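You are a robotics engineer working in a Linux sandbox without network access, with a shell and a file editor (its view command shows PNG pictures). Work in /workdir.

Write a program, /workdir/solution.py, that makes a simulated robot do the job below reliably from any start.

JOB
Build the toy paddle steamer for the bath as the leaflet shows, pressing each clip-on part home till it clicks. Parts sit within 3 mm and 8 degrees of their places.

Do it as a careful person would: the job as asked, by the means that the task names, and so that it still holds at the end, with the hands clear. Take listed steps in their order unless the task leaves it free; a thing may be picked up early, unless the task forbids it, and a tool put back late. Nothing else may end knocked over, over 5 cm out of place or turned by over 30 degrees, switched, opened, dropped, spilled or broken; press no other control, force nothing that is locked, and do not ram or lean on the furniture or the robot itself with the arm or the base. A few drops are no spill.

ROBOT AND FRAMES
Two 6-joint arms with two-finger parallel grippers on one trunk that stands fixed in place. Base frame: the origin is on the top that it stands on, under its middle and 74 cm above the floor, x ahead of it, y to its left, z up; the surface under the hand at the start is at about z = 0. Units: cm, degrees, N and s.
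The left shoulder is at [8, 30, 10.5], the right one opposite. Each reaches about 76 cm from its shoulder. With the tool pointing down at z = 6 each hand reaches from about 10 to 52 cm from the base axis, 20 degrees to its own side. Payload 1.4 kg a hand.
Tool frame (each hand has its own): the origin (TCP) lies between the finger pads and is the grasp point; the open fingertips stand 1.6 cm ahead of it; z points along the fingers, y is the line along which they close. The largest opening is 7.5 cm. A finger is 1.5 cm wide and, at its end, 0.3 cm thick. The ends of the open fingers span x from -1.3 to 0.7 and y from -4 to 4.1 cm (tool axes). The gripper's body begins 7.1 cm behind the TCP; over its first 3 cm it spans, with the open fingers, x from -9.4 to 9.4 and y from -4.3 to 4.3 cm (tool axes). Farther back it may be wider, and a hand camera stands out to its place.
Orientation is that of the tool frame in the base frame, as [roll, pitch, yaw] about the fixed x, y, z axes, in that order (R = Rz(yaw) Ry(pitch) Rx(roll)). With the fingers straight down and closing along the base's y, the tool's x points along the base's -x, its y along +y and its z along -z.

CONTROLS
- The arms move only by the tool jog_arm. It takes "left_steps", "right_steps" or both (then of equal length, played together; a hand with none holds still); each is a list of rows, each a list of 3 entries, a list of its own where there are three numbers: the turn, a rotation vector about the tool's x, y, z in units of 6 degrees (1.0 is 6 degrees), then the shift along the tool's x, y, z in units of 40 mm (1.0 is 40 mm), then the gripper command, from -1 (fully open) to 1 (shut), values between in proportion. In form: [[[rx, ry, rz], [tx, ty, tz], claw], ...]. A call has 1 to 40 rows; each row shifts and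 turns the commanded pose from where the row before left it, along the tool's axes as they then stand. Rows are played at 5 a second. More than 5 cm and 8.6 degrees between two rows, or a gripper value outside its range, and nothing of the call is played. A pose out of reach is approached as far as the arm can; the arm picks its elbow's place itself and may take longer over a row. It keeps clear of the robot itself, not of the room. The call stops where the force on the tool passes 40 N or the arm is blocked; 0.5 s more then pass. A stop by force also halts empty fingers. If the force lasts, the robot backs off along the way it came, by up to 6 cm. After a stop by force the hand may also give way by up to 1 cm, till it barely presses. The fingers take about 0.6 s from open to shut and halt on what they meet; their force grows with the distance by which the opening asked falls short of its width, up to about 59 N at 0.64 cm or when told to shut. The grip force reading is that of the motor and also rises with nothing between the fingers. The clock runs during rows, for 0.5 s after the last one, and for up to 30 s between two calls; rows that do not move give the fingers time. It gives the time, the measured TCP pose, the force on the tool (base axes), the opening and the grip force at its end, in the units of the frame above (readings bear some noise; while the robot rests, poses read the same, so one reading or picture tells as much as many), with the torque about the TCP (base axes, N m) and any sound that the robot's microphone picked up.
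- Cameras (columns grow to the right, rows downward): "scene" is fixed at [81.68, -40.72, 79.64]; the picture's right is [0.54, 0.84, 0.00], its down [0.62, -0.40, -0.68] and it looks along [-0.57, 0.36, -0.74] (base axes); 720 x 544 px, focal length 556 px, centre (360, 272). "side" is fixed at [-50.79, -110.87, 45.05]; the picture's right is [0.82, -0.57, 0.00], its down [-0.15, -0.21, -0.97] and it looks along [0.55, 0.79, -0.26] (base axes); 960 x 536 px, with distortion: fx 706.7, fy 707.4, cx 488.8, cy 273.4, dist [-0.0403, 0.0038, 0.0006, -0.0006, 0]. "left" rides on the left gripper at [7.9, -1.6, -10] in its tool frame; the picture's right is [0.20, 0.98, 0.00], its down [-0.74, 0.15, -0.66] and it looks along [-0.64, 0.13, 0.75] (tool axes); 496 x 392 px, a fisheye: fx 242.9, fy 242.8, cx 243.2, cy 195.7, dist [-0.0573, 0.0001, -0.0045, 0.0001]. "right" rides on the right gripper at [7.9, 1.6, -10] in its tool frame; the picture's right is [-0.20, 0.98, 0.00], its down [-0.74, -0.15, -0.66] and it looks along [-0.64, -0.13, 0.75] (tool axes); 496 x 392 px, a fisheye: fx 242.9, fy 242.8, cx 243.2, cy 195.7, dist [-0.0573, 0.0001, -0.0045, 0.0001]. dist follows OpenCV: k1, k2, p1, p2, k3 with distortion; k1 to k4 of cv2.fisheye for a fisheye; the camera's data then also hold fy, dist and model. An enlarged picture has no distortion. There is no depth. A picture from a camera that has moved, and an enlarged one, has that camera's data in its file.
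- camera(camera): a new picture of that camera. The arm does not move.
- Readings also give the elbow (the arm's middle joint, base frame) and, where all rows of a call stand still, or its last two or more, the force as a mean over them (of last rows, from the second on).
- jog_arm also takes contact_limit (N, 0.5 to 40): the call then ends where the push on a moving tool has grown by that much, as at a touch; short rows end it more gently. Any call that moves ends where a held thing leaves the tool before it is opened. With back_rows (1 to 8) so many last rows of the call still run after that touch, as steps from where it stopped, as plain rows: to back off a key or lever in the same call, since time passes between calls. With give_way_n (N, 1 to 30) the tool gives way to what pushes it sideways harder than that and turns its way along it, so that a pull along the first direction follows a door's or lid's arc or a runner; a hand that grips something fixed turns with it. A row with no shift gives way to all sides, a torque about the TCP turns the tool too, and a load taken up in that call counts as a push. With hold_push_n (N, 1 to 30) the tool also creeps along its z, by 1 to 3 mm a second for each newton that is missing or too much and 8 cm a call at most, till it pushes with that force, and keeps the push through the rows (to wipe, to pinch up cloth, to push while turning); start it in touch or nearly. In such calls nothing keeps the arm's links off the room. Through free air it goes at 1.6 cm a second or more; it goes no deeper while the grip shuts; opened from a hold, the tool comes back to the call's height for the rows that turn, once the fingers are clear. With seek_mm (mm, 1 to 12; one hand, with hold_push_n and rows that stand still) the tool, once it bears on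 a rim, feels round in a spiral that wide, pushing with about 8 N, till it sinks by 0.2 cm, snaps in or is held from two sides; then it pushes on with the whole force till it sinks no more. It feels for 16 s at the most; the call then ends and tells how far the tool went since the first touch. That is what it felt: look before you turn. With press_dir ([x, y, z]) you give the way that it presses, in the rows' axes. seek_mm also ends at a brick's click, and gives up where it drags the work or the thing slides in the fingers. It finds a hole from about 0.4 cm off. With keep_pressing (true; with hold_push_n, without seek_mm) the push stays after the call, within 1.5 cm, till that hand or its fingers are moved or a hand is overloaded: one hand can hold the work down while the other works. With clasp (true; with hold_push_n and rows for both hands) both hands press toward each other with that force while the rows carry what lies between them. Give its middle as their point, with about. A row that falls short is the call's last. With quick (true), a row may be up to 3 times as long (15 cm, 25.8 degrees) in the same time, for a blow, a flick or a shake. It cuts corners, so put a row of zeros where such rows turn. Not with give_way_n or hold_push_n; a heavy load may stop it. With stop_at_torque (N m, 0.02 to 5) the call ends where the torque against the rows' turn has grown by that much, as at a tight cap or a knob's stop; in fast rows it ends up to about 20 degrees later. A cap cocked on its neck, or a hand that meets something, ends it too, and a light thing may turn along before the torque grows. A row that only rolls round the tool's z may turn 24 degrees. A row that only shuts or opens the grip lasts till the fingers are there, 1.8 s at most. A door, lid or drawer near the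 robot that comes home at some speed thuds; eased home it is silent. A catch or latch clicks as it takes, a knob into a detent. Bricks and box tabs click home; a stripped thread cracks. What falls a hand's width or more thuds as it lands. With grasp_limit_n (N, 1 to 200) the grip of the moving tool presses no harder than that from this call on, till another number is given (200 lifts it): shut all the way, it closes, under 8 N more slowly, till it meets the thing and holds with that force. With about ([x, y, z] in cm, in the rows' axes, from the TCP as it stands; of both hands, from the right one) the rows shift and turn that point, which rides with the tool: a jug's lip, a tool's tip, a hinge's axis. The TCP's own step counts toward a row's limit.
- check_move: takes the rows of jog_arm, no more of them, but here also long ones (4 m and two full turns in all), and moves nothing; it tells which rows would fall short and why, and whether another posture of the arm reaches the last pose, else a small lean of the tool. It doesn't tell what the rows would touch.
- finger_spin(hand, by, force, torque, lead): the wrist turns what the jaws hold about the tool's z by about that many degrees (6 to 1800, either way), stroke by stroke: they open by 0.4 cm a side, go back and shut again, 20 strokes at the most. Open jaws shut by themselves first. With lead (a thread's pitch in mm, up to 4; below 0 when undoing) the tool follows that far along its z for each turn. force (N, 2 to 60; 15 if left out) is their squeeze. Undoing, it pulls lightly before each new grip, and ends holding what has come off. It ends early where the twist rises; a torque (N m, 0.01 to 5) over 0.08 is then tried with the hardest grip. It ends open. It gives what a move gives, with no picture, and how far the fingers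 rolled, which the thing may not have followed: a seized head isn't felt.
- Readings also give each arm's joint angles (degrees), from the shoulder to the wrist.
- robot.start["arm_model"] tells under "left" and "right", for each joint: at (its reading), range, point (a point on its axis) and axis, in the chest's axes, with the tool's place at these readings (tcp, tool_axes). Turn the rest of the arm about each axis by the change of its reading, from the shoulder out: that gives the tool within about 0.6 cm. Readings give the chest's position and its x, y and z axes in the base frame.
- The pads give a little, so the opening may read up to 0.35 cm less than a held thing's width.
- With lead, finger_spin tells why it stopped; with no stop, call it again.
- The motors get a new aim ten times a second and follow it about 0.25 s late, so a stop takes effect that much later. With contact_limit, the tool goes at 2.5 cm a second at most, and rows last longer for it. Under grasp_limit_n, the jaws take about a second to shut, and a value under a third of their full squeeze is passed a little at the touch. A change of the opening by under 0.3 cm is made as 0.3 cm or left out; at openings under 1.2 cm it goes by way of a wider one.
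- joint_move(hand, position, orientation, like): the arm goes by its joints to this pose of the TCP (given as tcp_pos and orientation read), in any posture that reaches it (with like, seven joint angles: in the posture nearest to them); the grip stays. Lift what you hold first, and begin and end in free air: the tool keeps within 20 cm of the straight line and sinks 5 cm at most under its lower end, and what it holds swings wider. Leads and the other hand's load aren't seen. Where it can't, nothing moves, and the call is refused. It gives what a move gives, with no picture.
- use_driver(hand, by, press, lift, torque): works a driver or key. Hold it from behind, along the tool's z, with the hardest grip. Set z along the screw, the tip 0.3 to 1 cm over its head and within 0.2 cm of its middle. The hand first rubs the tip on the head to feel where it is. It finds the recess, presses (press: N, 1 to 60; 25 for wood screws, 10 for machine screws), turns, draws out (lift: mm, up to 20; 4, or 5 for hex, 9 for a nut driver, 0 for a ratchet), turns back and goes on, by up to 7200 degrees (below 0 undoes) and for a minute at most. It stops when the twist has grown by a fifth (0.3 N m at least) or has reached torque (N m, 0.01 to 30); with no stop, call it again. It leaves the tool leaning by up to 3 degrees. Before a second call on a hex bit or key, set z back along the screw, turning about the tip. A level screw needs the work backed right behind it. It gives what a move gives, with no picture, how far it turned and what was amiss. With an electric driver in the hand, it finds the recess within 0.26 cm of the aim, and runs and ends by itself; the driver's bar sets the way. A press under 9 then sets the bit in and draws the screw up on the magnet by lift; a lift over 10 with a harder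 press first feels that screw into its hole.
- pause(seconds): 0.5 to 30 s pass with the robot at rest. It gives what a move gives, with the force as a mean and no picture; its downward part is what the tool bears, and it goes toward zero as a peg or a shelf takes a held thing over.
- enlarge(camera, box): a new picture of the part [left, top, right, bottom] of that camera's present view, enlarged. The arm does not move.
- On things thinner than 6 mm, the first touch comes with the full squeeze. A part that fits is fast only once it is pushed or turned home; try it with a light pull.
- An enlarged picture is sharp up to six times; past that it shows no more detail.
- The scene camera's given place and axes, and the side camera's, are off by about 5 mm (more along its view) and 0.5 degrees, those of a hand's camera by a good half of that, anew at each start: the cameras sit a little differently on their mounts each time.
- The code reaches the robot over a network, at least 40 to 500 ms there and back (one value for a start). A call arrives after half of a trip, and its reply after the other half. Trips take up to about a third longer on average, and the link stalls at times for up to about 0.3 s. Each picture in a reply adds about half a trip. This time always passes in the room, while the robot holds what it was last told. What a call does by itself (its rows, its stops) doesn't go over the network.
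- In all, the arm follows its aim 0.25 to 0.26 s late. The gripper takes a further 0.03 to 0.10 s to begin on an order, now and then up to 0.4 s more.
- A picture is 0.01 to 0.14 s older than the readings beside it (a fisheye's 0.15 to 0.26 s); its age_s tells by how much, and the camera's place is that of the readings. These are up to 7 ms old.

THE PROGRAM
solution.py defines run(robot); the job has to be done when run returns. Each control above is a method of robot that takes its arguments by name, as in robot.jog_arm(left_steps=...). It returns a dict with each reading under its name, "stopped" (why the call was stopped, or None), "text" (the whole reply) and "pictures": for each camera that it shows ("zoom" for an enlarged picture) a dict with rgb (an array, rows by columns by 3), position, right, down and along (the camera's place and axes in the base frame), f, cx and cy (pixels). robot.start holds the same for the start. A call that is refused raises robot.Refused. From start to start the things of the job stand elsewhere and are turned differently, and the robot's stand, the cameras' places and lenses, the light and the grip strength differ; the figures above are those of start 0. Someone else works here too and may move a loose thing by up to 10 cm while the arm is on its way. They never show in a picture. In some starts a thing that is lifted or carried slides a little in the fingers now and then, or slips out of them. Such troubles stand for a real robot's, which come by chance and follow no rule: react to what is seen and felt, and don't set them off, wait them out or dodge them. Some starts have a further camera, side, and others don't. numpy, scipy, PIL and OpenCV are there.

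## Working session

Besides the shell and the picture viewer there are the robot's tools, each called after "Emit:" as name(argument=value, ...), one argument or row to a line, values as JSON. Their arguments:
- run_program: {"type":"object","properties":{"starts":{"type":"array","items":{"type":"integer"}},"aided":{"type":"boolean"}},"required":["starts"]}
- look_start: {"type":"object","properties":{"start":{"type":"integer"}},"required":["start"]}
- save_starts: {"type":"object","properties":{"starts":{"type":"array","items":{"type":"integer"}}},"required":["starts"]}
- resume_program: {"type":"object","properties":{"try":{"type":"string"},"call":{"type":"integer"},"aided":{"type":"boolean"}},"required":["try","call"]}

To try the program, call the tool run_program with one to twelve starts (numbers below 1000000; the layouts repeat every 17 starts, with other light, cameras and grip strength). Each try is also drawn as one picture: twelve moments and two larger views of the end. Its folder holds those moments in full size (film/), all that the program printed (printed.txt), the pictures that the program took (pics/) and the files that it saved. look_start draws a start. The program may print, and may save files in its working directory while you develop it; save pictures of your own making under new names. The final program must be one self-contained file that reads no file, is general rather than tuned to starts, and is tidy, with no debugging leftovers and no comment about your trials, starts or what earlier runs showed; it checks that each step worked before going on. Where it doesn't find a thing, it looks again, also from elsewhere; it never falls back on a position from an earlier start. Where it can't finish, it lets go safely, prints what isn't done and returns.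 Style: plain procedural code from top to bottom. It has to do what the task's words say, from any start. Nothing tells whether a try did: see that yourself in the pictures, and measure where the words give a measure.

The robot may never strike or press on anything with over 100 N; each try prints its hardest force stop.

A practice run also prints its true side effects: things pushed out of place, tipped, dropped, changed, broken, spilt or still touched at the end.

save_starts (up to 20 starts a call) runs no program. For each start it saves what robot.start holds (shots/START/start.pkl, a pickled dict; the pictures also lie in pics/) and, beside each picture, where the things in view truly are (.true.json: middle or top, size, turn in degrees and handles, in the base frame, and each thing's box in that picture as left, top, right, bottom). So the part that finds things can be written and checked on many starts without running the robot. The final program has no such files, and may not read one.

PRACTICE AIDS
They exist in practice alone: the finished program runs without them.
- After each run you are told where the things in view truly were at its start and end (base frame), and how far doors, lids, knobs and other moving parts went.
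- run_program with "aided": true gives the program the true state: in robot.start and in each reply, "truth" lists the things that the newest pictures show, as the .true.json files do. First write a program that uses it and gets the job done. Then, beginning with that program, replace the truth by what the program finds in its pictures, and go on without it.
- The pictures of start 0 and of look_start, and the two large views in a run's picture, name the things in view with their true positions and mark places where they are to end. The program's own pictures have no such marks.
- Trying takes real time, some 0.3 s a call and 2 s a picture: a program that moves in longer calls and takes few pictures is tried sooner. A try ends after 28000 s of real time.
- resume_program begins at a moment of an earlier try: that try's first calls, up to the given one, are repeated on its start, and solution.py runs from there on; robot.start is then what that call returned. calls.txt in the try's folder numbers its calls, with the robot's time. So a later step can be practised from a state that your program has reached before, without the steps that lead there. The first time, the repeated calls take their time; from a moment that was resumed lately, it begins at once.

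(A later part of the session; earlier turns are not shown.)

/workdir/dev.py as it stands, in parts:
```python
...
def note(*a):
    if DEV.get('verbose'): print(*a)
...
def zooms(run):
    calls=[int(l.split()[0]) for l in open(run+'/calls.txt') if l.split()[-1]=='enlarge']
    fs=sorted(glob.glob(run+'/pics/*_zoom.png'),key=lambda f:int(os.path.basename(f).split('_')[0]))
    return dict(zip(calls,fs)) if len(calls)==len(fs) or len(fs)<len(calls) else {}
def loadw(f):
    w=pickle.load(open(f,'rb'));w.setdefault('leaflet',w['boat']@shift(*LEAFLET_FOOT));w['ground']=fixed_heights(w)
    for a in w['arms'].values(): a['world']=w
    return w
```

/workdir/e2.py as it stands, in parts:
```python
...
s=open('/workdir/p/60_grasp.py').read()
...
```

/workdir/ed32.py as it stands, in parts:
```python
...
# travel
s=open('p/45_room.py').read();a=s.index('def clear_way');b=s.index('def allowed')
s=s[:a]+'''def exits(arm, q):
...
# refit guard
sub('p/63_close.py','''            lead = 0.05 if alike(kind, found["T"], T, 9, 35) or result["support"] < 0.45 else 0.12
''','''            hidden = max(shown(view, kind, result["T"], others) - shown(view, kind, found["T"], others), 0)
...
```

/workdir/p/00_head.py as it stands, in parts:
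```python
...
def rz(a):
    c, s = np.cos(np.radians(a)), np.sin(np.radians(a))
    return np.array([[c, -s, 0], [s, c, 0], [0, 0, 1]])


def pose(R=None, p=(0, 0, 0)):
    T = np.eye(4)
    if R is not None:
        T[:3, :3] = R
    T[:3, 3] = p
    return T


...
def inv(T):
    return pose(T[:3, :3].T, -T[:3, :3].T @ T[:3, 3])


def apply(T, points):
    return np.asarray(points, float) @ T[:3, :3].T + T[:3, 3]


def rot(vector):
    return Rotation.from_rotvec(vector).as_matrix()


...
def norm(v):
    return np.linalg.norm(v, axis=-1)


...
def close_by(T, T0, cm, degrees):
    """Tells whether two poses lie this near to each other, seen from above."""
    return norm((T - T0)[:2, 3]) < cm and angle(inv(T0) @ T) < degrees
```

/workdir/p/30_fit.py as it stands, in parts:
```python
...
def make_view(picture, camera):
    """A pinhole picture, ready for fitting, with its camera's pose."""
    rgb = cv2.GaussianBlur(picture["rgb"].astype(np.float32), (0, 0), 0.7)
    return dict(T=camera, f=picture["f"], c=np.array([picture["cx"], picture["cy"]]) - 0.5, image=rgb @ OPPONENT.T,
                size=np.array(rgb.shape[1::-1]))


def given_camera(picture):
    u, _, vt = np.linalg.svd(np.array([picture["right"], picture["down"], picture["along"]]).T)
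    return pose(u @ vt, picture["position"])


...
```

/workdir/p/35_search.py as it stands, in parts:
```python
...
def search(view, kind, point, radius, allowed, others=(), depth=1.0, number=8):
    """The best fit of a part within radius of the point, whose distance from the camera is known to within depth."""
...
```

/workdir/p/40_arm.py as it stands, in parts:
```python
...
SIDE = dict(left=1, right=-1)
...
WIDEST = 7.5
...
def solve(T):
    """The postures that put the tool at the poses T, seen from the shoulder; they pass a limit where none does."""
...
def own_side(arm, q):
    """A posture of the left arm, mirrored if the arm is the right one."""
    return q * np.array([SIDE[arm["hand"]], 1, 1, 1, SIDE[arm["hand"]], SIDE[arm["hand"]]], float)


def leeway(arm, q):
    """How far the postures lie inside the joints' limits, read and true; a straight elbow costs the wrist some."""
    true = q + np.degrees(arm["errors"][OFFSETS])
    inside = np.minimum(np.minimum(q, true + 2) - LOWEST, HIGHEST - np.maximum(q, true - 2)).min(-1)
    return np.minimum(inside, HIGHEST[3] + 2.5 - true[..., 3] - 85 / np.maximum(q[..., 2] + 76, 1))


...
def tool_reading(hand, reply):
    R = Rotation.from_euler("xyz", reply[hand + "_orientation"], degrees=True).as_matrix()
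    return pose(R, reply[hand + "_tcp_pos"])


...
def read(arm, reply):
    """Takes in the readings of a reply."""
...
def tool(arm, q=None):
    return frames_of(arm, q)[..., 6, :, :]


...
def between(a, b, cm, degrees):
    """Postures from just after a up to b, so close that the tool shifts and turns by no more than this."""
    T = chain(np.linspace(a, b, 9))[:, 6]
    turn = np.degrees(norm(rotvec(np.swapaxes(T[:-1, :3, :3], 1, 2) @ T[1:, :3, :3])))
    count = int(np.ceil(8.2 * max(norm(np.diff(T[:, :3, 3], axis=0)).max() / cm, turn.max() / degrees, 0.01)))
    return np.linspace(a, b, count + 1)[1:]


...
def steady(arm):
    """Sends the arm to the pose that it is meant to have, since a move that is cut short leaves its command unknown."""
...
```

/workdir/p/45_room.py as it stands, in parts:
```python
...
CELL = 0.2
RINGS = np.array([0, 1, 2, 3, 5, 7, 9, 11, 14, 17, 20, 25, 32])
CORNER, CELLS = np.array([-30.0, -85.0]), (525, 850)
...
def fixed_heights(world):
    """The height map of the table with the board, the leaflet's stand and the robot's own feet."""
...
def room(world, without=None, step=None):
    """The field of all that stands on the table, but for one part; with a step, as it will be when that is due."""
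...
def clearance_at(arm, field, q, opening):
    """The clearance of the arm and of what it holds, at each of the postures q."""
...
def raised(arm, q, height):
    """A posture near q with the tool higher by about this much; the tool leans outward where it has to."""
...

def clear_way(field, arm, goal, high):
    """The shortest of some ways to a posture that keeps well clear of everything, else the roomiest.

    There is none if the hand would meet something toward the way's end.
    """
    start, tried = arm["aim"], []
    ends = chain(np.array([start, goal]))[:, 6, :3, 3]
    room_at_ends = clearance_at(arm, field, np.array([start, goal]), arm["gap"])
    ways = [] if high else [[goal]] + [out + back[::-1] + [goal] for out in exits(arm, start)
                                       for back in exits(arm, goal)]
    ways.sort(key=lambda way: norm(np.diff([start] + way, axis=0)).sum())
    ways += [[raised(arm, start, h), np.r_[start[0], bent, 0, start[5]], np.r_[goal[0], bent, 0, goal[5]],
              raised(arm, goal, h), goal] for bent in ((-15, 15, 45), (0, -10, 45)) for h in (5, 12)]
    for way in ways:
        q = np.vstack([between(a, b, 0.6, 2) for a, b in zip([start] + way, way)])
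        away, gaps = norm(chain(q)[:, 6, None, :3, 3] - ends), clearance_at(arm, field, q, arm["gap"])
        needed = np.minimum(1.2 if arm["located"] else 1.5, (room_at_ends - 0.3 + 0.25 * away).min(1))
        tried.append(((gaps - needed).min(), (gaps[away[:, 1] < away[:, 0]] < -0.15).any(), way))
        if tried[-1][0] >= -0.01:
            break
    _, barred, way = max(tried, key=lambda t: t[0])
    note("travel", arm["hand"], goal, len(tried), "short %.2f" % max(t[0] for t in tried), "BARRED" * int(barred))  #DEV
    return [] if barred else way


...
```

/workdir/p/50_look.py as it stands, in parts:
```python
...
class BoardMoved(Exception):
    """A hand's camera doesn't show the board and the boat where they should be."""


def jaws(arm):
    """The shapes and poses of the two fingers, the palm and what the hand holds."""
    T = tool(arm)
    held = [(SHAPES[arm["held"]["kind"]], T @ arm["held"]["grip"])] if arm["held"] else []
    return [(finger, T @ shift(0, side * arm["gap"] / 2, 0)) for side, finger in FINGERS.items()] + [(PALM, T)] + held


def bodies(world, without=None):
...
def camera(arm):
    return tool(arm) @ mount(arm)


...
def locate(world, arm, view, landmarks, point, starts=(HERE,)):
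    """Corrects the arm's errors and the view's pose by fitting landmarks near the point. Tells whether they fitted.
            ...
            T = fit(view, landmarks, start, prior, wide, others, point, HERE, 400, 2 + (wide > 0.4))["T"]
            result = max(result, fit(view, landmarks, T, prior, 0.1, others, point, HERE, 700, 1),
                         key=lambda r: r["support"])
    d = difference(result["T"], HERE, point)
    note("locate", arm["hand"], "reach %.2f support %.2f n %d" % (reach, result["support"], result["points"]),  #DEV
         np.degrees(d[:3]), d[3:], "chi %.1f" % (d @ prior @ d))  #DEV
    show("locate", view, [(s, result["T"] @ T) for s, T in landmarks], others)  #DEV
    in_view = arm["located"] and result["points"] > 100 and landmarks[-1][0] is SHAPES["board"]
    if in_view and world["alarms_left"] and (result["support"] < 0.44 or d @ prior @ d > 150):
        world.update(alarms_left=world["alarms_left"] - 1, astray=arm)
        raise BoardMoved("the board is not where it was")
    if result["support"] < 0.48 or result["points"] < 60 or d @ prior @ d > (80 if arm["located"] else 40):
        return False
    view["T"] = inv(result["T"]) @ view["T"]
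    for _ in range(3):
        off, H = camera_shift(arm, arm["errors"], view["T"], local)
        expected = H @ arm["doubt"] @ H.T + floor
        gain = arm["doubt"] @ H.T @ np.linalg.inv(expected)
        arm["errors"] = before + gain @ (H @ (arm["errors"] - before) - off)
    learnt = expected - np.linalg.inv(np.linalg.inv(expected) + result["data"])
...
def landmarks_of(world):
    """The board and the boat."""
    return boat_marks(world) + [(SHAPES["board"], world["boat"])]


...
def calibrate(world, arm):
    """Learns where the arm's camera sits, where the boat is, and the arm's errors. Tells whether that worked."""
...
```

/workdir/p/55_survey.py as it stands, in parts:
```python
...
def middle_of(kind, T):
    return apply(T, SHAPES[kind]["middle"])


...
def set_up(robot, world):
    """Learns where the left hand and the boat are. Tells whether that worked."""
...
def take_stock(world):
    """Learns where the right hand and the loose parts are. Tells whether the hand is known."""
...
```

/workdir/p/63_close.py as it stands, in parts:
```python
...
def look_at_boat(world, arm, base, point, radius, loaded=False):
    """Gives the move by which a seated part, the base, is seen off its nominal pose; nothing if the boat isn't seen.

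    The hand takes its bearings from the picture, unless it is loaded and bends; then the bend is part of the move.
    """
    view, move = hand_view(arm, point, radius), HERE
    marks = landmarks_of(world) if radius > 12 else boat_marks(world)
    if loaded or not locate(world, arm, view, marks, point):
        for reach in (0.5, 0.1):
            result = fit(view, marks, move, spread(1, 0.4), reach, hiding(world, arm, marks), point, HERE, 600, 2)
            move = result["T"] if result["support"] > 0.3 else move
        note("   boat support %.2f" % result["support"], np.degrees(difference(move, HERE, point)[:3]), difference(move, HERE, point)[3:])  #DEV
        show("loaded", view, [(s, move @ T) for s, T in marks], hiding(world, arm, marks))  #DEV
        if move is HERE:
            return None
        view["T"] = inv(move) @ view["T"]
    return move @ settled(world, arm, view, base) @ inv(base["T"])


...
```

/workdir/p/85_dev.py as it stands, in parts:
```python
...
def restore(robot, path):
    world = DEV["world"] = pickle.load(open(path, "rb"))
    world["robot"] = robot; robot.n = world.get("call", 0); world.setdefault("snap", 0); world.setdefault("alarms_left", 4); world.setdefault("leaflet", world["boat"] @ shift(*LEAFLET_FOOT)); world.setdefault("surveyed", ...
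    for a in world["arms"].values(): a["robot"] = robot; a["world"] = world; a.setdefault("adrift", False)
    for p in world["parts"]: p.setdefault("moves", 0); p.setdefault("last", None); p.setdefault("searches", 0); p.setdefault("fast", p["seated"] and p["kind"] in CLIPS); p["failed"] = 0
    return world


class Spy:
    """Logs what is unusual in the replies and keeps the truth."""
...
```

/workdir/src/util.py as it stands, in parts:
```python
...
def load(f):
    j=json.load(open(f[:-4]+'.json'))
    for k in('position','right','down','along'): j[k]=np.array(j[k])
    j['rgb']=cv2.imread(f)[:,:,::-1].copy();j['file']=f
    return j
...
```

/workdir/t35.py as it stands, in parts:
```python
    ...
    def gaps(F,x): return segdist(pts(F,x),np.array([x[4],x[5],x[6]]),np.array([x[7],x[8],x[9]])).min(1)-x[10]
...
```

```bash
cd /workdir; grep -n "^def set_up" -A48 p/55_survey.py; sed -n 60,140p p/85_dev.py; cat build.py; cat x/dev_main.py 2>/dev/null | head -30
```

```text
314:def set_up(robot, world):
315-    """Learns where the left hand and the boat are. Tells whether that worked."""
316-    world.update(robot=robot, parts=[], boat=None, leads=[], alarms_left=4, snap=0, surveyed=False)
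317-    world["arms"] = {hand: make_arm(world, robot, hand) for hand in SIDE}
318-    left, right = world["arms"].values()
319-    jog(right, [np.array([0, 0, 5, 70, 0, 0]), own_side(right, PARK)])
320-    jog(left, [np.array([0, 0, 5, 70, 0, 0])])
321-    if not calibrate(world, left):
322-        return False
323-    world["parts"] += [dict(kind=step["kind"], T=None, seated=False, fast=False, failed=0, moves=0, searches=0,
324-                            last=None) for step in LEAFLET]
325-    return True
326-
327-
328-def take_stock(world):
329-    """Learns where the right hand and the loose parts are. Tells whether the hand is known."""
330-    left, right = world["arms"].values()
331-    survey(world, left, LOOKOUTS)
332-    make_way(world, right)
333-    if not right["located"] and not calibrate(world, right):
334-        return False
335-    world["ground"] = fixed_heights(world)
336-    world["leads"].append((SURE, "mast", apply(world["boat"], MAST_PEG + SHAPES["mast"]["middle"])))
337-    survey(world, right, LOOKOUTS)
338-    follow_leads(world)
339-    for part in missing(world):
340-        sort_out(world, part)
341-    for arm in (right, left):
342-        survey(world, arm, MORE_LOOKOUTS, True)
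343-        follow_leads(world)
344-    return True
345-
346-
        self.robot, self.start, self.Refused, self.n = robot, robot.start, robot.Refused, 0

    def __getattr__(self, name):
        def call(**k):
            r = getattr(self.robot, name)(**k)
            self.n += 1; DEV["call"] = self.n
            if self.n > DEV.get("limit", 1e9) or os.path.exists("/workdir/STOP") or os.path.exists("STOP"): raise RuntimeError("dev limit")
            if "truth" in r: DEV["truth"] = r["truth"]
            odd = [l[:230] for l in r["text"].splitlines() if l.strip() and not l.startswith(("truth", "picture", "left_", "right_", "chest", "time_s", "stops so far")) and not any(x in l for x in ("cy of its own", "mean force", "joints allow")) and name != "check_move"]
            if odd: note("ODD", name, self.n, odd)
            return r
        return call


def portrait(world):
    point = apply(world["boat"], [0, 0, 8])
    for arm in world["arms"].values():
        q = gaze(arm, point, 32, 48, 0, 0, 15)
        if leeway(arm, q) > 0:
            make_way(world, arm); travel(world, arm, q, 0)
            view = hand_view(arm, point, 16)
            cv2.imwrite("end_%s.jpg" % arm["hand"], DEV["rgb"][:, :, ::-1])
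import sys,glob,re
# build.py dev [main file] | final
dev=sys.argv[1]=='dev';out=''
files=[f for f in sorted(glob.glob('/workdir/p/[0-8]*.py')) if dev or 'dev' not in f]+[sys.argv[2] if len(sys.argv)>2 else '/workdir/p/90_run.py']
for f in files:
    s=open(f).read().rstrip('\n')+'\n\n\n'
    if not dev: s=''.join(l for l in s.splitlines(True) if '#DEV' not in l)
    out+=s
import os
if dev: out+='RESUME = %r\n'%(eval(os.environ.get('RES','None')),)
if dev: out+='''_run = run


def run(robot):
    import traceback
    try:
        _run(Spy(robot))
    except Exception:
        note(traceback.format_exc());print("CRASH", traceback.format_exc().splitlines()[-1])
'''
out=out.rstrip('\n')+'\n';compile(out,'solution.py','exec');open('/workdir/solution.py','w').write(out);print(len(out.splitlines()),'lines')
exec(open('/workdir/lint.py').read())
def run(robot):
    world = {}
    DEV["world"] = world; world["arms"] = {"left": dict(reply=robot.start)}
    if RESUME: world = restore(robot, RESUME[0])
    if not RESUME:
      world["ok"] = set_up(robot, world)
    if not world.get("ok", True):
        print("Not done: the boat was not found, so nothing is built.")
        return
    build(world)
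    if not RESUME or RESUME[2] > 18:
      look_over(world)
    if len(due(world)) < 3:
      build(world)
    save(world, "w19.pkl")
    portrait(world)
    for arm in world["arms"].values():
        travel(world, arm, own_side(arm, PARK))
    for step in due(world):
        print(f"Not done: the {step['kind']} is not on the {step['onto']}.")
    for part in world["parts"]:
        if part["seated"] and part["kind"] in CLIPS and not part["fast"]:
            print(f"Not sure: the {part['kind']} is in its place, but did not click.")
```

```bash
cd /workdir; cat > t66.py <<'EOF'
# replay set_up/take_stock of a final run from its pictures
from dev import *
from PIL import Image
import dev
R='/workdir/runs/039_start1015';Z=zooms(R);start=pickle.load(open('shots/1015/start.pkl','rb'));DEV['verbose']=False
def pic(c):
    p=json.load(open(Z[c][:-3]+'json'));p['rgb']=np.array(Image.open(Z[c]).convert('RGB'));return p
cam={h:inv(tool_reading(h,start))@given_camera(start['pictures'][h]) for h in SIDE}
class Fake:
    class Refused(Exception): pass
    def __init__(s): s.start=start;s.calls=sorted(Z);s.i=0;s.r={k:v for k,v in start.items() if k!='pictures'};s.n=0
    def jog_arm(s,**k):
        s.n+=1;h='left' if 'left_steps' in k else 'right';T=tool_reading(h,s.r)
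        for a,b,c in k[h+'_steps']: T=T@pose(rot(np.radians(np.array(a)*6)),np.array(b)*4)
        N=given_camera(pic(s.calls[s.i]))@inv(cam[h])
        if close_by(N,T,4,10) and s.calls[s.i]==s.n+1: T=N
        s.r.update({h+'_tcp_pos':T[:3,3],h+'_orientation':Rotation.from_matrix(T[:3,:3]).as_euler('xyz',degrees=True),'stopped':None,'text':''});return dict(s.r)
    def enlarge(s,camera,box):
        s.n+=1;c=s.calls[s.i];s.i+=1;p=pic(c);N=given_camera(p)@inv(cam[camera])
        if c!=s.n or not close_by(N,tool_reading(camera,s.r),.1,.1): print('diverged',c,s.n);raise StopIteration
        return dict(pictures=dict(zoom=p))
dev.keep=lambda *a,**k:None
time.sleep=lambda t:None
w={};F=Fake()
try: print(set_up(F,w),F.n);print(take_stock(w),F.n)
except StopIteration: pass
for a in w['arms'].values(): print(a['located'],np.degrees(a['errors'][:9]),a['errors'][9:12],a['errors'][21:])
print(w['boat'][:3,3])
for p in w['parts']: print(p['kind'],None if p['T'] is None else middle_of(p['kind'],p['T']))
for a in list(w['arms'].values())+[w]: a['robot']=None
pickle.dump(w,open('v/w1015.pkl','wb'))
EOF
time python t66.py
```

```text
True 15
diverged 49 48Traceback (most recent call last):
  File "/workdir/p/55_survey.py", line 178, in <genexpr>
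    score, found, T = max((identify(world, arm, kinds, p, 0.8 + 0.15 * radius, thorough) for p in points),
                           ~~~~~~~~^^^^^^^^^^^^^^^^^^^^^^^^^^^^^^^^^^^^^^^^^^^^^^^^^^^^^
  File "/workdir/p/55_survey.py", line 126, in identify
    view = hand_view(arm, point, max(SHAPES[kind]["radius"] for kind in kinds) * 1.15 + reach + 0.5)
  File "/workdir/p/50_look.py", line 40, in hand_view
    reply = arm["robot"].enlarge(camera=arm["hand"], box=[int(v) for v in np.r_[middle - half, middle + half]])
  File "/workdir/t66.py", line 20, in enlarge
    if c!=s.n or not close_by(N,tool_reading(camera,s.r),.1,.1): print('diverged',c,s.n);raise StopIteration
                                                                                         ^^^^^^^^^^^^^^^^^^^
StopIteration

The above exception was the direct cause of the following exception:

Traceback (most recent call last):
  File "/workdir/t66.py", line 25, in <module>
    try: print(set_up(F,w),F.n);print(take_stock(w),F.n)
                                      ~~~~~~~~~~^^^
  File "/workdir/p/55_survey.py", line 331, in take_stock
    survey(world, left, LOOKOUTS)
    ~~~~~~^^^^^^^^^^^^^^^^^^^^^^^
  File "/workdir/p/55_survey.py", line 211, in survey
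    scan(world, arm, thorough)
    ~~~~^^^^^^^^^^^^^^^^^^^^^^
  File "/workdir/p/55_survey.py", line 178, in scan
    score, found, T = max((identify(world, arm, kinds, p, 0.8 + 0.15 * radius, thorough) for p in points),
                      ~~~^^^^^^^^^^^^^^^^^^^^^^^^^^^^^^^^^^^^^^^^^^^^^^^^^^^^^^^^^^^^^^^^^^^^^^^^^^^^^^^^^
RuntimeError: generator raised StopIteration

real	0m13.173s
user	0m12.012s
sys	0m0.195s
```

```bash
cd /workdir; python - <<'EOF'
s=open('t66.py').read().split("try: print(set_up")[0]
s+='''
print(set_up(F,w),F.n)
def hand_of(p):
    return min(SIDE,key=lambda h: abs(solve(inv(w['arms'][h]['shoulder'])@given_camera(p)@inv(cam[h]))[0]+SIDE[h]*35)+300*(leeway(w['arms'][h],solve(inv(w['arms'][h]['shoulder'])@given_camera(p)@inv(cam[h])))<-8))
J={c:json.load(open(Z[c][:-3]+'json')) for c in Z}
right=w['arms']['right'];q0=own_side(right,[-35,-20,5,65,0,0])
c0=[c for c in sorted(Z) if norm(solve(inv(right['shoulder'])@given_camera(J[c])@inv(cam['right']))-q0)<5][0];print('right calibration at',c0)
F.n=c0-2;F.i=F.calls.index(c0);print(calibrate(w,right),F.n);w['ground']=fixed_heights(w)
for c in sorted(Z):
    if 15<c<719 and not c0<=c<=F.n and J[c]['f']<260:
        p=pic(c);best=None
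        for h,a in w['arms'].items():
            T=given_camera(p)@inv(cam[h]);q=solve(inv(a['shoulder'])@T)
            if leeway(a,q)<-8 or (h=='right' and c<c0): continue
            b=dict(a);read(b,dict(start,**{h+'_tcp_pos':T[:3,3],h+'_orientation':Rotation.from_matrix(T[:3,:3]).as_euler('xyz',degrees=True),h+'_finger_gap':4}))
            w['alarms_left']=0
            if locate(w,b,make_view(p,camera(b)),landmarks_of(w)[-1:],T[:3,3]*(1,1,0)): a.update(b);print(c,h[0],end=' ');break
        else: print(c,'-',end=' ')
print()
for a in w['arms'].values(): print(a['located'],np.degrees(a['errors'][:9]),a['errors'][9:12],a['errors'][21:])
print(w['boat'][:3,3])
old=loadw('runs/038_start760/w10.pkl');M=w['boat']@inv(old['boat'])
w['parts']=[dict(p,T=None if p['T'] is None else M@p['T']) for p in old['parts']]
for p in w['parts']: print(p['kind'],p['seated'],None if p['T'] is None else apply(pose(rz(-90),(42.45,2.47,.9))@inv(w['boat']),middle_of(p['kind'],p['T'])))
w.update(alarms_left=4,surveyed=True,call=719)
for a in w['arms'].values(): a['adrift']=True
for a in list(w['arms'].values())+[w]: a['robot']=None
pickle.dump(w,open('v/w1015.pkl','wb'))
'''
open('t66.py','w').write(s)
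EOF
time python t66.py
```

```text
True 15
right calibration at 74
True 85
18 l 19 l 22 l 39 l 45 l 49 l 50 l 57 l 65 l 67 l 88 r 90 r 92 r 94 r 97 r 100 r 105 r 111 l 115 r 122 l 125 l 127 l 134 l 137 l 140 l 151 l 156 l 157 l 170 l 193 l 201 l 217 l 218 l 223 l 231 l 246 l 269 l 284 l 287 l 289 l 291 l 299 l 304 l 307 l 313 l 316 l 318 l 325 l 328 l 329 l 331 l 333 l 336 l 337 l 339 l 340 l 344 l 345 l 348 l 349 l 356 r 361 r 374 r 400 l 405 l 418 l 461 l 477 l 490 l 532 l 545 l 563 l 576 l 609 r 623 r 641 l 654 l 685 r 698 r 
True [-4.83  0.17  0.01  3.87  1.91 -4.22 -0.33 -0.26 -0.31] [ 3.95  0.45 -0.55] [ 0.35  0.26 -0.31]
True [-3.65  1.07 -1.55 -3.65 -1.86  2.42 -0.25 -0.38 -0.22] [-4.38  0.65 -0.16] [ 0.21  0.18 -0.35]
[42.68  0.03  0.9 ]
hull True [42.45  2.33  3.67]
motor True [42.45  9.37  4.1 ]
ballast True [42.45 -1.03  2.6 ]
shaft True [42.45  2.97  3.95]
deck True [42.45  2.32  5.64]
mast True [42.45 -7.03  9.85]
lantern True [42.45 13.37  7.21]
barrel True [42.45 -4.51  6.56]
knob True [42.45  9.37  6.9 ]
cabin True [42.45  2.07  7.26]
guard False [ 20.21 -18.76   1.81]
guard True [47.95  2.97  6.75]
wheelhouse False [ 41.55 -37.79   2.07]
funnel False [ 35.5  -19.36   1.92]
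funnel False [ 39.08 -13.74   1.92]
ring False [20.01 28.9   0.39]
ring False [20.69 20.6   0.91]
roof False [ 48.44 -28.65   1.66]
basket False [14.28 19.91  0.73]
flag False [33.29 26.75  1.37]
real	0m12.715s
user	0m11.155s
sys	0m0.212s
```

```bash
cd /workdir; python - <<'EOF'
def sub(f,a,b):
    s=open(f).read();assert s.count(a)==1,(f,a,s.count(a));open(f,'w').write(s.replace(a,b))
sub('p/50_look.py','''    """A hand's camera doesn't show the board and the boat where they should be."""

''','''    """A hand's camera doesn't show the board and the boat where they should be."""


def break_off(world, arm, reason):
    """Breaks the work off so that things are put straight, unless that has been done too often."""
    if world["alarms_left"]:
        world.update(alarms_left=world["alarms_left"] - 1, astray=arm)
        raise BoardMoved(reason)

''')
sub('p/50_look.py','''    if in_view and world["alarms_left"] and (result["support"] < 0.44 or d @ prior @ d > 150):
        world.update(alarms_left=world["alarms_left"] - 1, astray=arm)
        raise BoardMoved("the board is not where it was")
''','''    if in_view and (result["support"] < 0.44 or d @ prior @ d > 150):
        break_off(world, arm, "the board is not where it was")
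''')
sub('p/63_close.py','''    if loaded or not locate(world, arm, view, marks, point):
        for reach''','''    if loaded or not locate(world, arm, view, marks, point):
        if not loaded:
            break_off(world, arm, "the boat does not sit in its cradle as it did")
        for reach''')
sub('p/85_dev.py','''    return world


class Spy''','''    for a in world["arms"].values():
        if a["adrift"] and world.get("rebuilt"): read(a, robot.start); a["aim"] = raised(a, a["q"], 0.5); a["opening"] = min(a["gap"], WIDEST); a["lag"] = np.zeros(6); steady(a)
    return world


class Spy''')
import pickle
w=pickle.load(open('v/w1015.pkl','rb'));w['rebuilt']=True;pickle.dump(w,open('v/w1015.pkl','wb'))
EOF
grep -n "look_at_boat(" p/*.py; RES="('/workdir/v/w1015.pkl',10,12)" python build.py dev
```

```text
p/63_close.py:114:def look_at_boat(world, arm, base, point, radius, loaded=False):
p/70_seat.py:44:        move = look_at_boat(world, arm, base_of(world, step), point, max(8, SHAPES[kind]["radius"] + 4))
p/70_seat.py:95:        bend = look_at_boat(world, arm, base, end[:3, 3], radius, True)
p/70_seat.py:104:    look_at_boat(world, arm, base, end[:3, 3], 20)
p/70_seat.py:226:        seen, snaps, off = look_at_boat(world, arm, part, point, 20), world["snap"], np.inf
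p/70_seat.py:229:                seen = look_at_boat(world, arm, part, point, 8)
3122 lines
```

Emit:
resume_program(
  try="039_start1015",
  call=719,
)

```text
start 1015: the program ran to its end; ended at 1138 s after 136 calls; force stops 0; side effects: none; picture: runs/041_start1015/film.png
truly, at the start (base frame, cm): ballast weight middle [38.5, 43.2, 1.7], turned -149.0 degrees; clockwork motor middle [53.3, 30.3, 3.2], turned 139.0 degrees; paddle shaft middle [43.4, 23.4, 3.5], turned -90.0 degrees; boat deck middle [23.4, 7.6, 2.1], turned -6.0 degrees; life ring middle [20.7, 20.6, 0.9], turned 154.0 degrees; life ring middle [20.0, 29.0, 0.4], turned -150.0 degrees; cargo barrel middle [34.5, 40.9, 2.2], turned 167.0 degrees; lookout basket middle [14.2, 19.9, 0.8], turned 7.0 degrees; winding knob middle [44.7, 31.5, 1.5], turned -117.0 degrees; boat cabin middle [49.9, -22.3, 2.9], turned -2.0 degrees; paddle guard middle [31.4, -19.5, 2.4], turned -90.0 degrees; boat funnel middle [39.2, -13.8, 1.9], turned 134.0 degrees; boat funnel middle [35.6, -19.6, 1.9], turned 131.0 degrees; wheelhouse middle [41.1, -37.0, 2.1], turned -173.0 degrees; wheelhouse roof middle [48.4, -28.6, 1.7], turned -83.0 degrees; boat mast middle [32.4, -30.5, 5.5], turned -90.0 degrees
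truly, at the end (base frame, cm): ballast weight middle [42.5, -1.1, 2.6], turned -180.0 degrees; clockwork motor middle [42.4, 9.3, 4.1], turned 91.0 degrees; paddle shaft middle [42.6, 2.9, 4.0], turned -90.0 degrees; boat deck middle [42.5, 2.5, 5.7], turned -90.0 degrees; life ring middle [20.6, 20.6, 0.9], turned 154.0 degrees; life ring middle [20.0, 29.0, 0.4], turned -150.0 degrees; cargo barrel middle [42.5, -4.5, 6.6], turned -46.0 degrees; lookout basket middle [14.2, 19.9, 0.8], turned 7.0 degrees; winding knob middle [42.4, 9.3, 7.1], turned 89.0 degrees; boat cabin middle [42.5, 2.1, 7.3], turned -90.0 degrees; paddle guard middle [48.0, 3.0, 6.8], turned 90.0 degrees; boat funnel middle [39.2, -13.9, 1.9], turned 134.0 degrees; paddle guard middle [37.0, 2.9, 6.8], turned 90.0 degrees; boat funnel middle [35.3, -19.2, 1.9], turned 146.0 degrees; wheelhouse middle [42.5, -1.0, 9.8], turned -90.0 degrees; wheelhouse roof middle [48.4, -28.6, 1.7], turned -83.0 degrees
Not done: the funnel is not on the cabin.
Not done: the funnel is not on the cabin.
Not done: the ring is not on the guard.
Not done: the ring is not on the guard.
Not done: the roof is not on the wheelhouse.
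Not done: the basket is not on the mast.
Not done: the flag is not on the mast.
```

```bash
cd /workdir; grep -v " pic " runs/041_start1015/log.txt | cut -c1-190 | head -40; ls runs | tail -4
```

```text
 931.2 #721 c1 saved w10.pkl call 721
 931.2 #721 c1 STEP 10 guard rss ['134780', '108044']
 931.2 #721 c4 plan guard take 2.01 (best 1.60) put 1.82 total 6.31 (seat best 1.25) h 1 g 1028 0.88 end 6 55 [29.1  2.1  0.9] 1.00
 931.2 #722 c4    allowed? every row is in reach
 931.2 #722 c5    hover 0.00 [1.6 1.6 1.6 1.6 1.6 1.6 1.6 1.6 1.6 1.6]
 931.2 #722 c5 travel right [-0.59 -0.8  36.4  71.35 27.28 39.27] 27 short 0.17 
 943.9 #725 c5 locate right reach 0.44 support 0.78 n 384 [ 0.24 -0.11 -0.02] [-0.09 -0.09 -0.07] chi 3.1
 943.9 #726 c5 refit guard support 0.79 n 408 [ 0.75  1.77 -0.47] [-0.15  0.08  0.27]
 943.9 #726 c5    rested guard 0.10 0.60 free 0.79 depth 0.15%
 943.9 #726 c5    rested guard 3 0.71 free 0.79 depth 1.64%
 943.9 #726 c5    off [0.21 0.04 1.56] gap 0.64 spare 2.2 True
 947.0 #728 c5 refit guard support 0.79 n 418 [-0.73  0.3  -0.11] [-0.   -0.11  0.15]
 947.0 #728 c5    rested guard 0.10 0.62 free 0.79 depth -0.14%
 947.0 #728 c5    rested guard 3 0.70 free 0.79 depth 1.41%
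 947.0 #728 c5    off [ 0.02 -0.05  0.01] gap 0.64 spare 2.2 True
 949.8 #730 c5       down 0.46 [-0.11 -0.04  0.47] [0.  0.7 2. ]
 950.8 #731 c5       down 0.01 [-0.11  0.    0.09] [0.2 0.2 0.4]
 950.8 #731 c5 at grasp [-0.11  0.    0.09] [0.2 0.2 0.4]
 957.7 #733 c5 closed gap 0.81 width 0.88 8.70 [ 0.3 -0.2  1.9]
 958.7 #735 c5 refit guard support 0.81 n 389 [-0.74  1.23 -0.74] [-0.05  0.    0.12]
 958.7 #735 c5 grip off plan [0.91 0.06 1.33] [-0.05 -0.02  0.01]
 958.7 #735 c5    suited turn 0.03 gap 0.30 free 45.4
 958.7 #735 c5    hover 0.00 [1.6 1.6 1.6 1.6 1.6 1.6 1.6 1.6 1.6 1.6]
 958.7 #735 c6 travel right [ 65.22   5.82  32.14  13.86 -36.87  31.78] 5 short 0.02 
 958.7 #736 c6 ODD jog_arm 736 ['stopped in row 5 (right hand): the held thing left the tool; the commanded pose is now the measured one']
 961.0 #736 c6 TRAVEL CUT SHORT [ 1.74 -1.78 32.55 74.76 26.25 37.21] [ 65.22   5.82  32.14  13.86 -36.87  31.78]
 962.2 #737 c6 DROPPED guard
 962.2 #737 c6 LOST guard
 962.2 #737 c6 FIND guard [ 19.31 -19.23  11.07]
 963.2 #738 c6 travel right [-85. -10.   5.  82.  -0.  -0.] 1 short 0.40 
 966.5 #739 c6 travel left [-49.05  10.71  27.51  13.06 -40.36 -77.2 ] 1 short 0.18 
 974.1 #742 c6 locate left reach 0.44 support 0.66 n 358 [-0.3   0.23 -0.12] [-0.07  0.07  0.1 ] chi 4.3
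 974.1 #744 c7    rested guard 3 0.81 free 0.83 depth -0.88%
 974.1 #744 c7 identify [ 19.31 -19.23   1.  ] [('guard', '0.77')]
 974.1 #744 c8 plan guard take 1.69 (best 0.82) put 1.52 total 3.21 (seat best 1.26) h 0 g 224 2.30 end 0 1 [37.23  0.94  5.26] 1.00
 974.1 #745 c8    allowed? every row is in reach
 974.1 #745 c8    hover 0.00 [1.6 1.6 1.6 1.6 1.6 1.6 1.6 1.6 1.6 1.6]
 974.1 #745 c8 travel left [-76.38  52.51 -52.88  73.06  -8.42  74.7 ] 1 short 0.40 
 985.5 #749 c8 locate left reach 0.42 support 0.84 n 905 [-0.34  0.02 -0.09] [-0.13 -0.02  0.21] chi 6.3
 985.5 #750 c8 refit guard support 0.84 n 423 [ 0.03  0.41 -0.4 ] [-0.06 -0.05  0.02]
039_start959
039_start978
039_start996
041_start1015
```

```bash
cd /workdir; ls -la --time-style=full-iso runs/041_start1015 | head -20; grep -h " travel " runs/038_*/log.txt | awk '{for(i=1;i<=NF;i++) if($i=="short") print $(i+1)}' | sort -n | awk '{a[NR]=$1} END{print NR, a[1], a[int(NR*.01)], a[int(NR*.05)], a[int(NR*.25)], a[int(NR*.5)]}'
```

```text
total 10572
drwxr-xr-x   6 agent agent    4096 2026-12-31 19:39:59.000914731 +0000 .
drwxr-xr-x 138 agent agent    4096 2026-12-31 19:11:55.740834260 +0000 ..
-rw-r--r--   1 agent agent   17056 1970-01-01 00:00:00.000000000 +0000 calls.txt
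drwxr-xr-x   2 agent agent    4096 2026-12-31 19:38:56.724911753 +0000 d
-rw-r--r--   1 agent agent   88322 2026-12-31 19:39:05.235889867 +0000 end_left.jpg
-rw-r--r--   1 agent agent   75457 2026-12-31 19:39:13.414657584 +0000 end_right.jpg
drwxr-xr-x   2 agent agent    4096 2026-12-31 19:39:58.980914730 +0000 film
-rw-r--r--   1 agent agent 1498990 1970-01-01 00:00:00.000000000 +0000 film.png
drwxr-xr-x   2 agent agent    4096 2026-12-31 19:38:56.540911745 +0000 k
-rw-r--r--   1 agent agent   14280 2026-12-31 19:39:14.276912593 +0000 log.txt
drwxr-xr-x   2 agent agent    4096 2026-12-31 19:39:13.400098272 +0000 pics
-rw-r--r--   1 agent agent     289 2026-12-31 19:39:17.873927759 +0000 printed.txt
-rw-r--r--   1 agent agent  156660 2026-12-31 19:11:55.753472452 +0000 solution.py
-rw-r--r--   1 agent agent 2974434 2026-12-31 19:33:08.395471884 +0000 w10.pkl
-rw-r--r--   1 agent agent 2976217 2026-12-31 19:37:17.490047523 +0000 w11.pkl
-rw-r--r--   1 agent agent 2976488 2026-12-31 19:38:56.877039451 +0000 w19.pkl
1272 -1.00 -0.20 0.05 0.22 0.40
```

```bash
cd /workdir; python - <<'EOF'
def sub(f,a,b):
    s=open(f).read();assert s.count(a)==1,(f,a,s.count(a));open(f,'w').write(s.replace(a,b))
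sub('p/45_room.py','''        needed = np.minimum(1.2 if arm["located"] else 1.5, (room_at_ends - 0.3 + 0.25 * away).min(1))
        tried.append(((gaps - needed).min(), (gaps[away[:, 1] < away[:, 0]] < -0.15).any(), way))
        if tried[-1][0] >= -0.01:
            break
    _, barred, way = max(tried, key=lambda t: t[0])
    note("travel", arm["hand"], goal, len(tried), "short %.2f" % max(t[0] for t in tried), "BARRED" * int(barred))  #DEV
''','''        possible = (room_at_ends - 0.3 + 0.25 * away).min(1)
        shortfalls = [max((np.minimum(berth, possible) - gaps).max(), 0.01) for berth in berths]
        tried.append((shortfalls, (gaps[away[:, 1] < away[:, 0]] < -0.15).any(), way))
        if max(shortfalls) == 0.01:
            break
    _, barred, way = min(tried, key=lambda t: t[0])
    note("travel", arm["hand"], goal, len(tried), "short %.2f %.2f" % tuple(_), "BARRED" * int(barred))  #DEV
''')
sub('p/45_room.py','''    start, tried = arm["aim"], []
''','''    start, tried = arm["aim"], []
    berths = 1.2 if arm["located"] else 1.5, 1.8 if arm["held"] else 2.7
''')
sub('p/45_room.py','17, 20, 25, 32])','17, 20, 25, 32, 39])')
EOF
grep -n "RINGS\|clearance(" p/*.py | grep -v "^p/45_room" | cut -c1-170; grep -n "^def hand_prices" -A22 p/60_grasp.py
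cat > t67.py <<'EOF'
from dev import *
import dev
old={}
exec(re.search(r'def clear_way.*?\n\n\n',open('p_bak039/45_room.py').read(),re.S)[0].replace('clear_way','old_way'),dev.__dict__)
rows=[];t0=time.time()
for f in sorted(glob.glob('runs/038_*/log.txt')):
    L=open(f).read().split('saved w')[1:]
    for seg in L:
        m=re.search(r'travel (\w+) \[(.*?)\]',seg);name=seg.split()[0]
        if not m or name[:2] in('r.','19'): continue
        w=loadw(os.path.dirname(f)+'/w'+name);arm=w['arms'][m[1]];goal=np.array(m[2].split(),float);field=room(w,arm['held']);out=[]
        for fn in (dev.old_way,clear_way):
            t=time.time();way=fn(field,arm,goal,False);t=time.time()-t
            if not way: out+=[np.nan]*4;continue
            q=np.vstack([between(a,b,1,3) for a,b in zip([arm['aim']]+way,way)]);T=tool(arm,q);away=np.minimum(norm(T[:,:3,3]-T[0,:3,3]),norm(T[:,:3,3]-T[-1,:3,3]))
            g=clearance_at(arm,field,q,arm['gap']);out+=[len(q),T[:,2,3].max(),g[away>8].min() if (away>8).any() else 3,t]
        rows.append(out)
r=np.array(rows);print(len(r),np.isnan(r).sum(0))
for p in (1,5,25,50,75,95,100): print(p,np.nanpercentile(r,p,axis=0))
print('changed',(r[:,0]!=r[:,4]).mean())
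EOF
timeout 400 python t67.py
```

```text
p/55_survey.py:228:            blocked = 2 * max(1.5 - clearance(field, line, 0), 0)
p/60_grasp.py:90:    fits = (free > 1) & (hand_clearance(field, tools[k], openings[k], HAND[:16]) > 0.04)
p/60_grasp.py:92:    gap = np.minimum(hand_clearance(field, tools[k], openings[k]), arm_clearance(field, frames_of(arm, q[k])))
p/60_grasp.py:118:    own = hand_clearance(own_field(kind, poses[0], floor), T, width[g] + ROOM_TO_TAKE)
p/60_grasp.py:152:    ring = RINGS[min(np.searchsorted(RINGS * CELL, SHAPES[kind]["radius"] + 1.2), len(RINGS) - 1)]
p/60_grasp.py:153:    high = field["layers"][..., list(RINGS).index(ring)]
p/60_grasp.py:176:    return [T for T in poses if clearance(field, apply(T, skin(kind)[:3000]) + 1.3 * UP, 0) > 0.9][:8]
p/65_hold.py:78:    gaps = hand_clearance(field, np.array([hand] * 5), openings)
p/65_hold.py:105:        gap = hand_clearance(field, goal[None], np.array([opening]))[0]
p/65_hold.py:198:    gap = np.minimum(hand_clearance(field, tools, np.full(len(ends), move["width"] + ROOM_TO_LEAVE)), 0.3)
85:def hand_prices(arm, field, tools, openings, lift):
86-    """The price of having the hand at each pose and of lifting it from there; infinite where it can't be done."""
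87-    q, prices = posture(arm, tools), np.full(len(tools), np.inf)
88-    k = np.flatnonzero(leeway(arm, q) > 1)
89-    free = np.minimum(leeway(arm, q[k]), leeway(arm, posture(arm, shift(0, 0, lift) @ tools[k])))
90-    fits = (free > 1) & (hand_clearance(field, tools[k], openings[k], HAND[:16]) > 0.04)
91-    k, free = k[fits], free[fits]
92-    gap = np.minimum(hand_clearance(field, tools[k], openings[k]), arm_clearance(field, frames_of(arm, q[k])))
93-    k, free, gap = k[gap > 0.04], free[gap > 0.04], gap[gap > 0.04]
94-    far = np.maximum(norm(tools[k, :2, 3] - arm["shoulder"][:2, 3]) - 40, 0)
95-    prices[k] = (0.06 / gap + 2.5 / (free + 2) + 0.004 * far ** 2 + 0.4 * (1 + tools[k, 2, 2])
96-                 + 0.15 * crowding(arm["world"], tools[k]) ** 2)
97-    return prices
98-
99-
100-def seating_prices(arm, tools, point):
101-    """What is added where a part is to be seated at the point: for a low view, and for a push that bends the wrist."""
102-    sight = unit(point - (tools @ mount(arm))[:, :3, 3])
103-    lever = jacobian(arm, np.tile(point, (len(tools), 1)), posture(arm, tools))[:, 2, 3:]
104-    return 2.5 * (1 + sight[:, 2]) ** 2 + (lever ** 2).sum(1) / 200
105-
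106-
107-def grip_prices(world, field, kind, poses, step=None):
230 [1 1 1 1 1 1 1 1]
1 [23.56 10.4   1.24  0.02 25.28 11.68  2.    0.02]
5 [29.   10.8   1.37  0.02 36.4  12.56  2.79  0.03]
25 [47.   14.15  2.    0.03 50.   16.42  3.    0.03]
50 [62.   19.46  3.    0.03 67.   20.47  3.    0.04]
75 [94.   21.42  3.    0.04 98.   22.34  3.    0.05]
95 [124.6   24.37   3.     0.06 128.6   27.13   3.     0.1 ]
100 [151.    30.98   3.     0.17 155.    31.81   3.     0.18]
changed 0.6304347826086957
```

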